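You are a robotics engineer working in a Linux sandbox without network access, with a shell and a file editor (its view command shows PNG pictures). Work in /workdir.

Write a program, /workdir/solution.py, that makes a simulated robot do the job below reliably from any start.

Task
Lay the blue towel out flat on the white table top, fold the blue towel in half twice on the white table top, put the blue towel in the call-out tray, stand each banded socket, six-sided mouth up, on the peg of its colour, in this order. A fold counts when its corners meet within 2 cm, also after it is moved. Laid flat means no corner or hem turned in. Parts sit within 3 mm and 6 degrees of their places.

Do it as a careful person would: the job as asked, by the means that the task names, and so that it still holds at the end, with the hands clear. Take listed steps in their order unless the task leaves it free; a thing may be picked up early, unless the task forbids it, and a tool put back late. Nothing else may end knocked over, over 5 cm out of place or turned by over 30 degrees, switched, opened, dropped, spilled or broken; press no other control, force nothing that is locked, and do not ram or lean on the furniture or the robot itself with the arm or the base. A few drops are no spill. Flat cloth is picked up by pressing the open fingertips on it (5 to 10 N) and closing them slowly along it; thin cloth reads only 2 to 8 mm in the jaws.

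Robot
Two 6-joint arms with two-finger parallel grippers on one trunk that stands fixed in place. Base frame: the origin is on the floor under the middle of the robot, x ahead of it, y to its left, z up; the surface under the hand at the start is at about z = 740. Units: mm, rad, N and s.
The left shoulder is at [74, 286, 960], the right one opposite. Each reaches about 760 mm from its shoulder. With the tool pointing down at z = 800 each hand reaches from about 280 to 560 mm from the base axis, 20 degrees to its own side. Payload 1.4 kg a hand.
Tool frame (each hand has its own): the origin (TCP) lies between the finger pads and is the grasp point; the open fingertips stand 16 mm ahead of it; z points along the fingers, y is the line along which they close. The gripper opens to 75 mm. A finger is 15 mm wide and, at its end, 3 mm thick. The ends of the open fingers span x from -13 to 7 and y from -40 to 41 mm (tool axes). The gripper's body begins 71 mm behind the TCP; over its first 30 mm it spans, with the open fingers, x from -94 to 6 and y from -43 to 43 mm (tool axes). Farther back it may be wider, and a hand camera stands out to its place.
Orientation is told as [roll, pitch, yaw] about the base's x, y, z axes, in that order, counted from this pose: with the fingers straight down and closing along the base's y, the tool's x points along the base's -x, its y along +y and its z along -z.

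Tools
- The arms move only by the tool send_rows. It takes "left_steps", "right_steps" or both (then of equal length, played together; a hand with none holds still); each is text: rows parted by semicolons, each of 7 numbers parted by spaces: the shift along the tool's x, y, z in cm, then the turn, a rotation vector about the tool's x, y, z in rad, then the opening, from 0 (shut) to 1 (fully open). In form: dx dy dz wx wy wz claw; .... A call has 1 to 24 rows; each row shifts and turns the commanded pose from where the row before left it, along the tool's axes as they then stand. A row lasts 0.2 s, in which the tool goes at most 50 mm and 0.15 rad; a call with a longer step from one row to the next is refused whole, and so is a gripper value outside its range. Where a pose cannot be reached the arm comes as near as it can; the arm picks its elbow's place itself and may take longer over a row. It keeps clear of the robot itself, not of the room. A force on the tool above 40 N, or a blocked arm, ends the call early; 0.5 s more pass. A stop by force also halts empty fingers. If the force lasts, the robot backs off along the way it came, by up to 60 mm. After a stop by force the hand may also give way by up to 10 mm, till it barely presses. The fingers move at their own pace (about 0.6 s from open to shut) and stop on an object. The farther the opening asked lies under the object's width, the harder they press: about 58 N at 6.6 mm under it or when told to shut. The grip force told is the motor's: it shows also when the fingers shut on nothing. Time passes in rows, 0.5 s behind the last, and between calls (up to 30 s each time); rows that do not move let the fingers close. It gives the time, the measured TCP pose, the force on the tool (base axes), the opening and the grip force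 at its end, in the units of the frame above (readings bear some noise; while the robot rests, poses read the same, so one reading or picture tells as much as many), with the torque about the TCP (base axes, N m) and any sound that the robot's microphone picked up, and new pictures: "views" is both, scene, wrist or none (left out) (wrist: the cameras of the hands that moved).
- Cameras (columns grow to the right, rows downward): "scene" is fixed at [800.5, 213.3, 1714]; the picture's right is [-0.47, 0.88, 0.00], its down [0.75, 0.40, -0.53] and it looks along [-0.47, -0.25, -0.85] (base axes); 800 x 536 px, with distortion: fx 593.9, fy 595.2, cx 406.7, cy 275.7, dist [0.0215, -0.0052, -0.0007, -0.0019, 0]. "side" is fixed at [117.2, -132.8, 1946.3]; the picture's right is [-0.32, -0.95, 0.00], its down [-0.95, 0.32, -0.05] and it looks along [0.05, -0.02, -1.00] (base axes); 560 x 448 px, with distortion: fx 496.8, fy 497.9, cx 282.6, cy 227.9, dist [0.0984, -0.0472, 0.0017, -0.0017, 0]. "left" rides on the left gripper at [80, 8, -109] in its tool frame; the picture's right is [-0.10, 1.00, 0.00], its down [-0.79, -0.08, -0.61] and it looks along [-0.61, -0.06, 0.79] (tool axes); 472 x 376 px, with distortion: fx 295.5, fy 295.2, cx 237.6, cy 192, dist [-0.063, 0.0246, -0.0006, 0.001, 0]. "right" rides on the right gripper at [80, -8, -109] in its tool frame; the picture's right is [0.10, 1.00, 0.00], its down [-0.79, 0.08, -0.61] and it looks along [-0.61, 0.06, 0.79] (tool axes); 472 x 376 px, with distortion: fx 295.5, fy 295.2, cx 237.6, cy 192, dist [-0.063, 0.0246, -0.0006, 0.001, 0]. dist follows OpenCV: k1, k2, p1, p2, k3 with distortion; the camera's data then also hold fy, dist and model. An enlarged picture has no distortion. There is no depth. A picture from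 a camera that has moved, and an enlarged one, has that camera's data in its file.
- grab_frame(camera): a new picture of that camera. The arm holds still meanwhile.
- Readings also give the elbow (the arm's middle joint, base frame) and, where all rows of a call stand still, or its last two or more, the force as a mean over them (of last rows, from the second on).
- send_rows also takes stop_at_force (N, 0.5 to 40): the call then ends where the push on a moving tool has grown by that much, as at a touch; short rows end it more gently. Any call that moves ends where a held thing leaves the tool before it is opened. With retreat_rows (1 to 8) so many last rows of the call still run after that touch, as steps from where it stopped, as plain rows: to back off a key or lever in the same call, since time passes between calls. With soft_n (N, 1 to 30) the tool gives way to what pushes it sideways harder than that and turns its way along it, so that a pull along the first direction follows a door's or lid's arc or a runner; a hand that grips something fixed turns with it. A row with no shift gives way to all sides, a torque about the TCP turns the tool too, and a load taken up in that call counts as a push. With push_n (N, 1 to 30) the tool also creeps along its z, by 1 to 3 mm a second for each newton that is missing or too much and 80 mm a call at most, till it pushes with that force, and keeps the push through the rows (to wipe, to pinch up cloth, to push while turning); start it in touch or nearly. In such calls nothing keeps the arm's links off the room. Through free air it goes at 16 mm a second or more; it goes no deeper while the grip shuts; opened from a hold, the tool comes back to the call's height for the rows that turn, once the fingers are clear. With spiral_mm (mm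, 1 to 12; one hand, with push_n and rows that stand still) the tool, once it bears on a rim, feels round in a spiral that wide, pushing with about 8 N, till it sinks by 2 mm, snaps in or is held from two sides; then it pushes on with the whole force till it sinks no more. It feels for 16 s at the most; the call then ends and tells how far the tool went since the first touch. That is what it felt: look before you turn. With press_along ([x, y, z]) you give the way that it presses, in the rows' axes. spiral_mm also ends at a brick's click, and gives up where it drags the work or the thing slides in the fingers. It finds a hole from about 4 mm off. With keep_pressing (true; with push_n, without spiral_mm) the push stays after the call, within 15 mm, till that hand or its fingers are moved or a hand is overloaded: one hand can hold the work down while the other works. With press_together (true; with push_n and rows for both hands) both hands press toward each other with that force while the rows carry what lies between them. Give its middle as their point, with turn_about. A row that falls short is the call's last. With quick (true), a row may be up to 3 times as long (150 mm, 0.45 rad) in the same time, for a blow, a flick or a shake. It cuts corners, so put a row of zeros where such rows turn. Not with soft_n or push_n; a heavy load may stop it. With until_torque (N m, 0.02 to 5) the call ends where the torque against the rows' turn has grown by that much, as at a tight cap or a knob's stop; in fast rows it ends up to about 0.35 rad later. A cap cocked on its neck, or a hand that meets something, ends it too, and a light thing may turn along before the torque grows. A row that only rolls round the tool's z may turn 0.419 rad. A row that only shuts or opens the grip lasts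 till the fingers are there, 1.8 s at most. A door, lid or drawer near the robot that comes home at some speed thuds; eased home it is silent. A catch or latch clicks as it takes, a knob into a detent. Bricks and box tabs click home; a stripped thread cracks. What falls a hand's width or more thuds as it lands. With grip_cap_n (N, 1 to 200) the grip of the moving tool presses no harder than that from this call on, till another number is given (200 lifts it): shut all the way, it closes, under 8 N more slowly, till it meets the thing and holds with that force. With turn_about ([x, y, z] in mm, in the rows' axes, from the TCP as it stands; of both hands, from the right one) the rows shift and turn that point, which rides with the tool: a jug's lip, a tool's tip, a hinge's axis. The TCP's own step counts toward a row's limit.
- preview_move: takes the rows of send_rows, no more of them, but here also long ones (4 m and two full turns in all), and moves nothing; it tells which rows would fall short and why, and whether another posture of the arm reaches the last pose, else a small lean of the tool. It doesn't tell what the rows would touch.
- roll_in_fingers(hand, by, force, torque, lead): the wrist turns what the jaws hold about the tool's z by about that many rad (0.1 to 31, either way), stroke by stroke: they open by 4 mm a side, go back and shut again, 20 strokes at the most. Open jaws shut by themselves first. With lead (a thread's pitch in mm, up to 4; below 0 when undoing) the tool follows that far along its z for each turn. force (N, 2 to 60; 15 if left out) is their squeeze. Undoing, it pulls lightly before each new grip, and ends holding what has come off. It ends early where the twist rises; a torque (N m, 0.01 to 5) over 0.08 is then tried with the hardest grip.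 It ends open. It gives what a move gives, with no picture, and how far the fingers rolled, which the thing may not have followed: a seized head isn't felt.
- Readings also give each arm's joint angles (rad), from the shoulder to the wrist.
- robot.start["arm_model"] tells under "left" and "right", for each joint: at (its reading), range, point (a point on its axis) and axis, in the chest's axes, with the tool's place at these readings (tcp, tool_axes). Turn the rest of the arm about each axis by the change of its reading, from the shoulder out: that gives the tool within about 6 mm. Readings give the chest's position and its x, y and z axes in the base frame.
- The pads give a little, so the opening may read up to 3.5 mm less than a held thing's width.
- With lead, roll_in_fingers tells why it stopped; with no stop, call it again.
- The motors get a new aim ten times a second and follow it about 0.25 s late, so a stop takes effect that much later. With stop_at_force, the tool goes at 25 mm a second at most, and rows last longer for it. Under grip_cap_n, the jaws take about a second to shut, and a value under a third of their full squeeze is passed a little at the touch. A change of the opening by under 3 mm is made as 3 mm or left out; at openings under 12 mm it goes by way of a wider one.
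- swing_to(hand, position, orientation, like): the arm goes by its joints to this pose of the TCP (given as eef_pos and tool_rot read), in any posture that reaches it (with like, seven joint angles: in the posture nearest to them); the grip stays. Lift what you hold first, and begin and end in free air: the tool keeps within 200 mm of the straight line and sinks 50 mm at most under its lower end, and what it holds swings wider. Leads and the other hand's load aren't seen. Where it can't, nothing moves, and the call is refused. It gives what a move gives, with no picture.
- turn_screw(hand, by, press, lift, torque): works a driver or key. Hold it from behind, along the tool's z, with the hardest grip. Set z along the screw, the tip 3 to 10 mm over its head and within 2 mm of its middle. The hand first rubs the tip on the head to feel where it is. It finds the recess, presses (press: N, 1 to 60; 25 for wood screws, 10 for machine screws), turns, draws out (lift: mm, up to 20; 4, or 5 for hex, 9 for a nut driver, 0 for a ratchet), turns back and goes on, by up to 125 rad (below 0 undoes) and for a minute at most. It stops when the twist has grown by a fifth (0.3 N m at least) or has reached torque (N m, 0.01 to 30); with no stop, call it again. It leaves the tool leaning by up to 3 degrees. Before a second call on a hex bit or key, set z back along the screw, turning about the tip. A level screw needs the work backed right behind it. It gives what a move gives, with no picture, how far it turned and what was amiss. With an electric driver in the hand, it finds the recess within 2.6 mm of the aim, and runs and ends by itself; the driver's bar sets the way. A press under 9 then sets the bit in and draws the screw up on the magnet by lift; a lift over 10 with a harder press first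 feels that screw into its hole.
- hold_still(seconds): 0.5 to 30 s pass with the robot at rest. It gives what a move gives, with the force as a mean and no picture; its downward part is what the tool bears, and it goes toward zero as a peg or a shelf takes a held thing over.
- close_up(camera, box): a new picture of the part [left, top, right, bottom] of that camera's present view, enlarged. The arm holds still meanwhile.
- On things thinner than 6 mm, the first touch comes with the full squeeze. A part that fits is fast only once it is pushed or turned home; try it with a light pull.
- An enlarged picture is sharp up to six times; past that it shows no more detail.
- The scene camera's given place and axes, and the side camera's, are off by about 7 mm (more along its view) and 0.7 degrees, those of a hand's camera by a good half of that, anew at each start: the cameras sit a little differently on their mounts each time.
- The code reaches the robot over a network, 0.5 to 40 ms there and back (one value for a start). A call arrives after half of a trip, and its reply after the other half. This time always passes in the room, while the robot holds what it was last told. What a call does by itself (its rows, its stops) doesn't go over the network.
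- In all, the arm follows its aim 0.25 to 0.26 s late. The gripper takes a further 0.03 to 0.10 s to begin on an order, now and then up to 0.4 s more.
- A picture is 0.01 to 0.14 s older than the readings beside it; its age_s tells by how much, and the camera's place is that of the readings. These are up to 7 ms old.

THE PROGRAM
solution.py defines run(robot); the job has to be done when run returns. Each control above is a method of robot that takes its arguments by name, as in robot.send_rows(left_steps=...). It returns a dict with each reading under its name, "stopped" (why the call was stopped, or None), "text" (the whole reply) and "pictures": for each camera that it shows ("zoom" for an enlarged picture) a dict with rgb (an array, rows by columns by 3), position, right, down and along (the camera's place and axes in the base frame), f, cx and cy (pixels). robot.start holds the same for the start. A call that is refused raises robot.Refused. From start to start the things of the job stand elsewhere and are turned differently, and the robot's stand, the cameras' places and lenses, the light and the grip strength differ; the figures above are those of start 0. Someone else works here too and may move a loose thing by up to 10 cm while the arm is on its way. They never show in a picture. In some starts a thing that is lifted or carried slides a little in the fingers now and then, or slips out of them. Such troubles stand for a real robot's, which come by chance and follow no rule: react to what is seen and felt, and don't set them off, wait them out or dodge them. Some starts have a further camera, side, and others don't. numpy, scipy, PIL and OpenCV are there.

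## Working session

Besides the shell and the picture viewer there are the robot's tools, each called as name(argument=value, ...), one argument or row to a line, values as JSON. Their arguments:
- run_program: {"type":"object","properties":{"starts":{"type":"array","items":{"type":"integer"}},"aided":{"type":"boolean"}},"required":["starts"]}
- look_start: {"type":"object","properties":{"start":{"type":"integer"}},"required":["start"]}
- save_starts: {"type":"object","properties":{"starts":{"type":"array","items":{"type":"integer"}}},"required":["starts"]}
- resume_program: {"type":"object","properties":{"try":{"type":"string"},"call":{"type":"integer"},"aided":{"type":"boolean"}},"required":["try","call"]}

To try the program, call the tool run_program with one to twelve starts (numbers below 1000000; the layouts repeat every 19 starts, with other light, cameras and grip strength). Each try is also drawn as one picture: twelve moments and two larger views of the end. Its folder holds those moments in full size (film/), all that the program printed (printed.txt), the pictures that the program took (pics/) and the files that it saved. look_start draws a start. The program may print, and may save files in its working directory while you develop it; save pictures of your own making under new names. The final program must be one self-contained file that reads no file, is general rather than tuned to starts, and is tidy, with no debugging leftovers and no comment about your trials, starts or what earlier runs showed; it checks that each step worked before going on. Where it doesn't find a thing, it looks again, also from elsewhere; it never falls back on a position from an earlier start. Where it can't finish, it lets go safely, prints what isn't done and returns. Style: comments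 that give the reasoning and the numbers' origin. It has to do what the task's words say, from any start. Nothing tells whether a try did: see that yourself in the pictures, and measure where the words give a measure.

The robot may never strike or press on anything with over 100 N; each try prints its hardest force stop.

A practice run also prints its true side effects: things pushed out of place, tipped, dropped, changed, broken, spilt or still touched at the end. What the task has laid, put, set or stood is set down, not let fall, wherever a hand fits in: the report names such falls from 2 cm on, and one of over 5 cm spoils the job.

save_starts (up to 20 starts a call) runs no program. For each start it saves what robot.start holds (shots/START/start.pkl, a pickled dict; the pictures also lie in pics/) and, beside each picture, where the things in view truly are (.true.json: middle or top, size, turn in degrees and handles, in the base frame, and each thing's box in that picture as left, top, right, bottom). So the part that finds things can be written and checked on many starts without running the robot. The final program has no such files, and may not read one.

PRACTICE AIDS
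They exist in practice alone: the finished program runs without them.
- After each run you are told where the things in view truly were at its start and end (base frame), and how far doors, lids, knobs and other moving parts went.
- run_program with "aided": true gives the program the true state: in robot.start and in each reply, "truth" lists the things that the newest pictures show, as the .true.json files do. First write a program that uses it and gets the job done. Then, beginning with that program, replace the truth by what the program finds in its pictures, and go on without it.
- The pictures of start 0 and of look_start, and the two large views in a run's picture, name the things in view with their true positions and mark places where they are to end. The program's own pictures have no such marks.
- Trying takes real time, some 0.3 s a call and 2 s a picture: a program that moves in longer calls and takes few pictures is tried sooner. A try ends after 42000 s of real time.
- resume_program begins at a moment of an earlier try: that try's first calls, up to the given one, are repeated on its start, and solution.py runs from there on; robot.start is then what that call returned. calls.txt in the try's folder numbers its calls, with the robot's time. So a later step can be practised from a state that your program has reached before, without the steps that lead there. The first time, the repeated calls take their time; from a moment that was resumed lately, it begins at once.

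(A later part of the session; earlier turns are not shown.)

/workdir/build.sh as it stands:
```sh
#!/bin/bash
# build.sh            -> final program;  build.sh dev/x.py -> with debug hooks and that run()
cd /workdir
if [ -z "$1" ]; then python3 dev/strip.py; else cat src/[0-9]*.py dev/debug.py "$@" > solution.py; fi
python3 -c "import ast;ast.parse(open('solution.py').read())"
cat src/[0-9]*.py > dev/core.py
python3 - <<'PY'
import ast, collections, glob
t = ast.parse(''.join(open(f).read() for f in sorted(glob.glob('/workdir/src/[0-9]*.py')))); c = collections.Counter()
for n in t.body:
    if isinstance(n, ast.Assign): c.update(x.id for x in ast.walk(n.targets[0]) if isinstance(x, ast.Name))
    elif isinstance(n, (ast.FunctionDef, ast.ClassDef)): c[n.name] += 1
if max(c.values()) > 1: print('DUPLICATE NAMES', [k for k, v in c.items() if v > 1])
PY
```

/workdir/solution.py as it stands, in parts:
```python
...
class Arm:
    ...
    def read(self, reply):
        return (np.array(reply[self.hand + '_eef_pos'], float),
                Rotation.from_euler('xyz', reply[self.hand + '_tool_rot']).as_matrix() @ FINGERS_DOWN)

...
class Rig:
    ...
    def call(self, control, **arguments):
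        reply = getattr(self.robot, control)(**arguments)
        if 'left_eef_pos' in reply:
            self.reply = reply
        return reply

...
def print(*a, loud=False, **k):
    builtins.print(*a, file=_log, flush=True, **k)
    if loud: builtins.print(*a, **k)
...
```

```bash
cd /workdir; cd dev; python3 lay4.py 158; python3 lay4.py 156
```

```text
134: -21 Ao39 Ao68 i92(gF -4,30,1,23 1,1,4,0) w92(gF -3,23,2,22 1,1,3,0) w92(gF -4,25,2,22 2,1,3,1) w92(gF -3,25,2,22 1,1,2,1) w92(gF -3,25,3,22 1,1,1,0) o70 o74
135: -15 AoX38 Ao53 o42
136: -22 Ao52 Ao43 Ao54 o74 i100(gF 1,-1,-1,2 3,4,2,1) S1 S2
137: -17 Ao72 o68 i92(gF 4,3,0,49 1,5,3,3) w99(gF -1,2,0,11 2,4,3,2) w99(gF 11,0,-1,4 0,5,4,2) S0 -95(gT -1,5,-2,38 6,3,3,4) w99(gF 4,5,-1,4 2,4,4,2) S0 -94(gT -1,6,-2,39 4,3,4,4) w100(gF 1,5,-1,3 2,4,4,2) S0
138: -16 AoX28 AoX55 oX55 oX55 oX55 AoX46 Ao67
140: -20 Ao53 Ao56 o64 o64 i81 o54
141: -20 AoX28 Ao68 i77 o61 o70 i95(gF 3,27,-2,2 1,13,3,1)
143: -18 AoX38 AoX44 AoX42 AoX30 AoX38
145: -18 AoX52 Ao31 Ao72 i99(gF -9,6,-2,12 2,1,6,4) w99(gF -11,6,-2,10 3,0,7,2)
146: -22 Ao60 o67 o70 i102(gF -5,-1,-3,-1 1,2,2,3) S1 S2 S3
150: -19 Ao38 Ao38 Ao41 Ao57
151: -16 AoX27 Ao73 i96(gF -3,16,4,2 1,7,6,0) w97(gF -1,11,2,3 1,5,6,0) w98(gF -1,5,0,2 2,3,6,1) S1 S2 S3
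119: -16 AoX36 AoX30 AoX35 Ao84 o70 i95(BT 7,4,-1,10 7,3,14,1) p95(BT 5,3,0,11 6,3,10,1) w96(BT 11,2,-3,7 7,2,10,2) p97(BT 5,2,-1,9 6,1,10,1) o68 i100(gF 0,0,-3,-1 2,13,4,1) p99(gF 3,3,-3,-1 1,15,4,2) o66 i97(BT 7,3,-5,9 4,3,14,2) p96(BT 5,3,-3,11 4,2,8,2) w97(BT 6,3,-6,5 4,2,8,0) p97(BT 5,2,-3,7 4,2,9,0) o69 i101(gF -1,-1,-3,-4 2,15,4,1) p101(gF -1,0,-3,-4 2,16,4,1) Ao60 oX60 oX60 oX60 Ao62 o70 i101(BT 2,0,-2,-1 5,4,1,6) oX101(BT 2,1,-2,-1 5,3,1,6) oX101(BT 2,1,-2,-1 5,3,1,6)
120: -18 Ao61 i98(BT -1,1,-1,16 2,2,6,3) w99(BT 7,4,0,3 1,2,6,3) o69 i97(gF -3,22,-3,1 1,17,3,1) w101(gF -3,-2,-5,2 1,15,3,1) p100(gF 2,2,-4,2 1,16,3,1) o68 i90(BT 8,4,-1,48 0,4,10,2) w91(BT 2,7,-4,36 2,6,10,2) w90(BT 3,7,-4,35 2,7,11,2) w90(BT 3,9,-4,34 3,7,11,2) w90(BT 2,11,-4,34 2,7,12,2) p90(BT 2,8,1,35 2,6,5,1) o57 i92(gT 1,-1,-1,54 5,6,3,4) w93(gT 1,0,-2,50 6,6,3,4) w99(gF 6,-1,0,7 1,6,4,4) S1 S2 S3
121: -19 AoX44 Ao67 i100(BT -2,2,2,0 2,1,7,4) oX100(BT -2,2,2,0 2,0,7,4) oX100(BT -2,2,2,1 2,1,7,4) o61 i98(gF 26,20,-1,3 0,1,4,4) w98(gF 13,2,-1,4 1,8,4,4) S0 S1 S2 S3
122: -20 Ao66 i96(BF -4,28,2,-1 1,5,6,4) w99(BT 0,5,4,0 2,3,8,5) o68 i92(gF 4,41,-1,4 1,3,5,3) w97(gF 5,10,-1,3 1,7,5,2) o62 i97(BT -3,26,-1,-2 1,4,5,2) w100(BT 2,2,-1,-2 2,2,5,1) o59 i78 o41 AoX28 AoX28 AoX38 AoX28 Ao63 o63 o68 i100(BF -3,4,1,2 2,3,0,2) S1 S2 -27
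123: -17 Ao36 AoX32 Ao67 i92(gF 13,53,4,2 0,5,3,1) w96(gF 3,17,4,1 0,15,3,2) w96(gF 8,4,0,1 1,13,4,2) p96(gF 10,5,0,1 0,13,4,2) o63 i97(BT 5,1,-2,1 1,4,8,4) o70 i95(gF 2,37,-1,1 1,13,4,5) w97(gF 8,12,-1,1 1,9,4,4) w97(gF 10,7,-3,0 1,11,5,4) p97(gF 11,8,-3,0 1,11,5,4) o63 i101(BT -2,4,2,0 2,1,9,4) p101(BF -2,2,3,0 2,1,6,4) S1 S2 -27 oX27 AoX50 Ao60 i100(BT -2,2,0,0 9,1,2,6) p100(BT 2,2,0,1 6,1,3,6) o76 i101(gF 0,-1,-1,0 1,3,2,3) S0 -96(gT -3,3,-2,35 4,2,3,4) w100(gF -2,2,1,6 3,3,3,5) S1 S2 S3
124: -18 Ao66 i90(BT 7,6,0,49 4,0,4,6) w98(BT 14,4,-1,9 7,1,3,7) w96(BT 9,4,7,24 7,2,3,6) w97(BT 11,4,-1,19 6,1,3,6) w98(BT 12,4,-1,15 7,1,3,6) o70 i99(gF -2,0,9,3 1,16,2,5) p99(gF 0,1,9,2 1,16,2,5) o68 i99(BT 0,4,2,0 6,1,6,1) o68 i90(gF 14,52,-1,3 3,4,3,3) w89(gF 10,48,-1,4 3,4,3,3) w97(gF -11,20,-9,4 1,20,3,2) w98(gF 2,24,-6,3 1,3,2,2) w101(gF -2,-1,-5,4 1,6,2,2) S0 S1 S2 S3
125: -24 Ao58 i100(BT -3,3,3,0 2,2,15,1) p100(BT -3,3,2,0 2,2,15,2) o68 i97(gF 2,21,2,5 1,24,0,1) w98(gF 1,16,-3,7 2,25,0,1) w98(gF 2,15,-3,7 2,25,0,1) w98(gF 10,17,-1,4 1,25,0,2) w98(gF 4,17,-3,5 2,24,0,1) p98(gF 10,15,-1,5 1,25,1,1) o60 i98(BT 1,23,0,-1 2,3,12,0) w100(BT -2,3,-1,3 2,2,12,1) p100(BT -3,4,-1,3 2,2,9,1) p100(BT -2,5,-1,3 2,2,8,0) o57 i81 o50 i84 o54 i93(gF -2,22,0,20 1,1,3,2) w92(gF -2,20,-4,28 2,0,2,3) w93(gF 7,19,-1,20 1,2,4,3) w90(gF 3,21,-3,36 1,1,2,4) Ao43 Ao45 i41 AoX34 AoX41
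126: -19 AoX48 Ao61 i100(gF -3,3,2,2 1,4,4,3) S1 S2 S3
127: -22 Ao58 i82 o62 i100(BF 4,0,-2,1 2,1,1,4) S1 S2 S3 -27 Ao53 Ao62 o68 i100(gF -1,0,1,3 1,3,1,11) p100(gF -1,0,0,5 0,3,1,6) S1 S2 S3
128: -20 Ao45 Ao55 i97(BF -1,26,2,0 0,4,3,2) w99(BT -2,3,5,4 1,1,2,2) o69 i101(gF -1,1,-1,0 0,1,3,1) S1 S2 -27 AoX34 Ao42 Ao43 Ao46 Ao63 i88(gT -1,25,6,44 2,1,3,0) w88(gT -1,25,4,47 2,1,3,3) w88(gT 0,26,3,47 2,0,4,1) w87(gT 0,30,2,40 3,1,3,1) o68 i97(BF 3,17,-1,1 0,3,2,3) w100(BF 0,1,-2,2 1,3,2,3) S1 S2 S2 S2 S2
130: -20 Ao53 Ao44 Ao58 i89(BT 11,7,7,52 7,3,7,8) w91(BT 2,7,10,41 8,2,7,10) w98(BF 6,6,11,-1 2,1,5,12) w98(BF 6,6,12,-1 2,1,5,11) S1 S2 S3
133: -21 AoX45 Ao52 i93(BT 1,25,3,23 2,2,5,3) w96(BT 3,6,3,19 1,2,7,3) w98(BT 7,6,4,0 3,2,6,3) o74 i100(gF -1,0,0,2 1,4,5,4) S0 -94(gT -2,6,-3,38 4,4,4,5) w98(gF -3,3,0,20 3,4,4,4) w101(gF 0,4,-4,-1 1,4,4,3) S1 S2 S3
```

```bash
cd /workdir; NOW=$(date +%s); sed -i "s/^BUILT = .*/BUILT = $NOW/" dev/p58.py; ./build.sh; cp solution.py tmp/final_160.py; rm -rf tmp/src_160; cp -r src tmp/src_160; ./build.sh dev/p58.py; cd dev; python3 smoke.py; python3 - <<'EOF'
import pickle, os
src = open('/workdir/solution.py').read(); os.chdir('/workdir/tmp/smoke')
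G = {'__name__': 'smoke'}; exec(compile(src, 'solution.py', 'exec'), G)
class Stop(BaseException): pass
class Robot:
    class Refused(Exception): pass
    start = pickle.load(open('/workdir/shots/1/start.pkl', 'rb'))
    def __getattr__(s, k): raise Stop
Robot.start['truth'] = [dict(name='x')]
try: G['run'](Robot())
except Stop: print('aided: reached first call', G['Rig'].call.__name__, G['_wall']())
EOF
```

```text
never used: [] lines 2883 longest 163
undefined ['a', 'b', 'k', 'way', 'x', 'xs', 'y', 'ys', 'z', 'zs']
attrs []
reached first call
aided: reached first call _stop_call 0.03415276606877645
```

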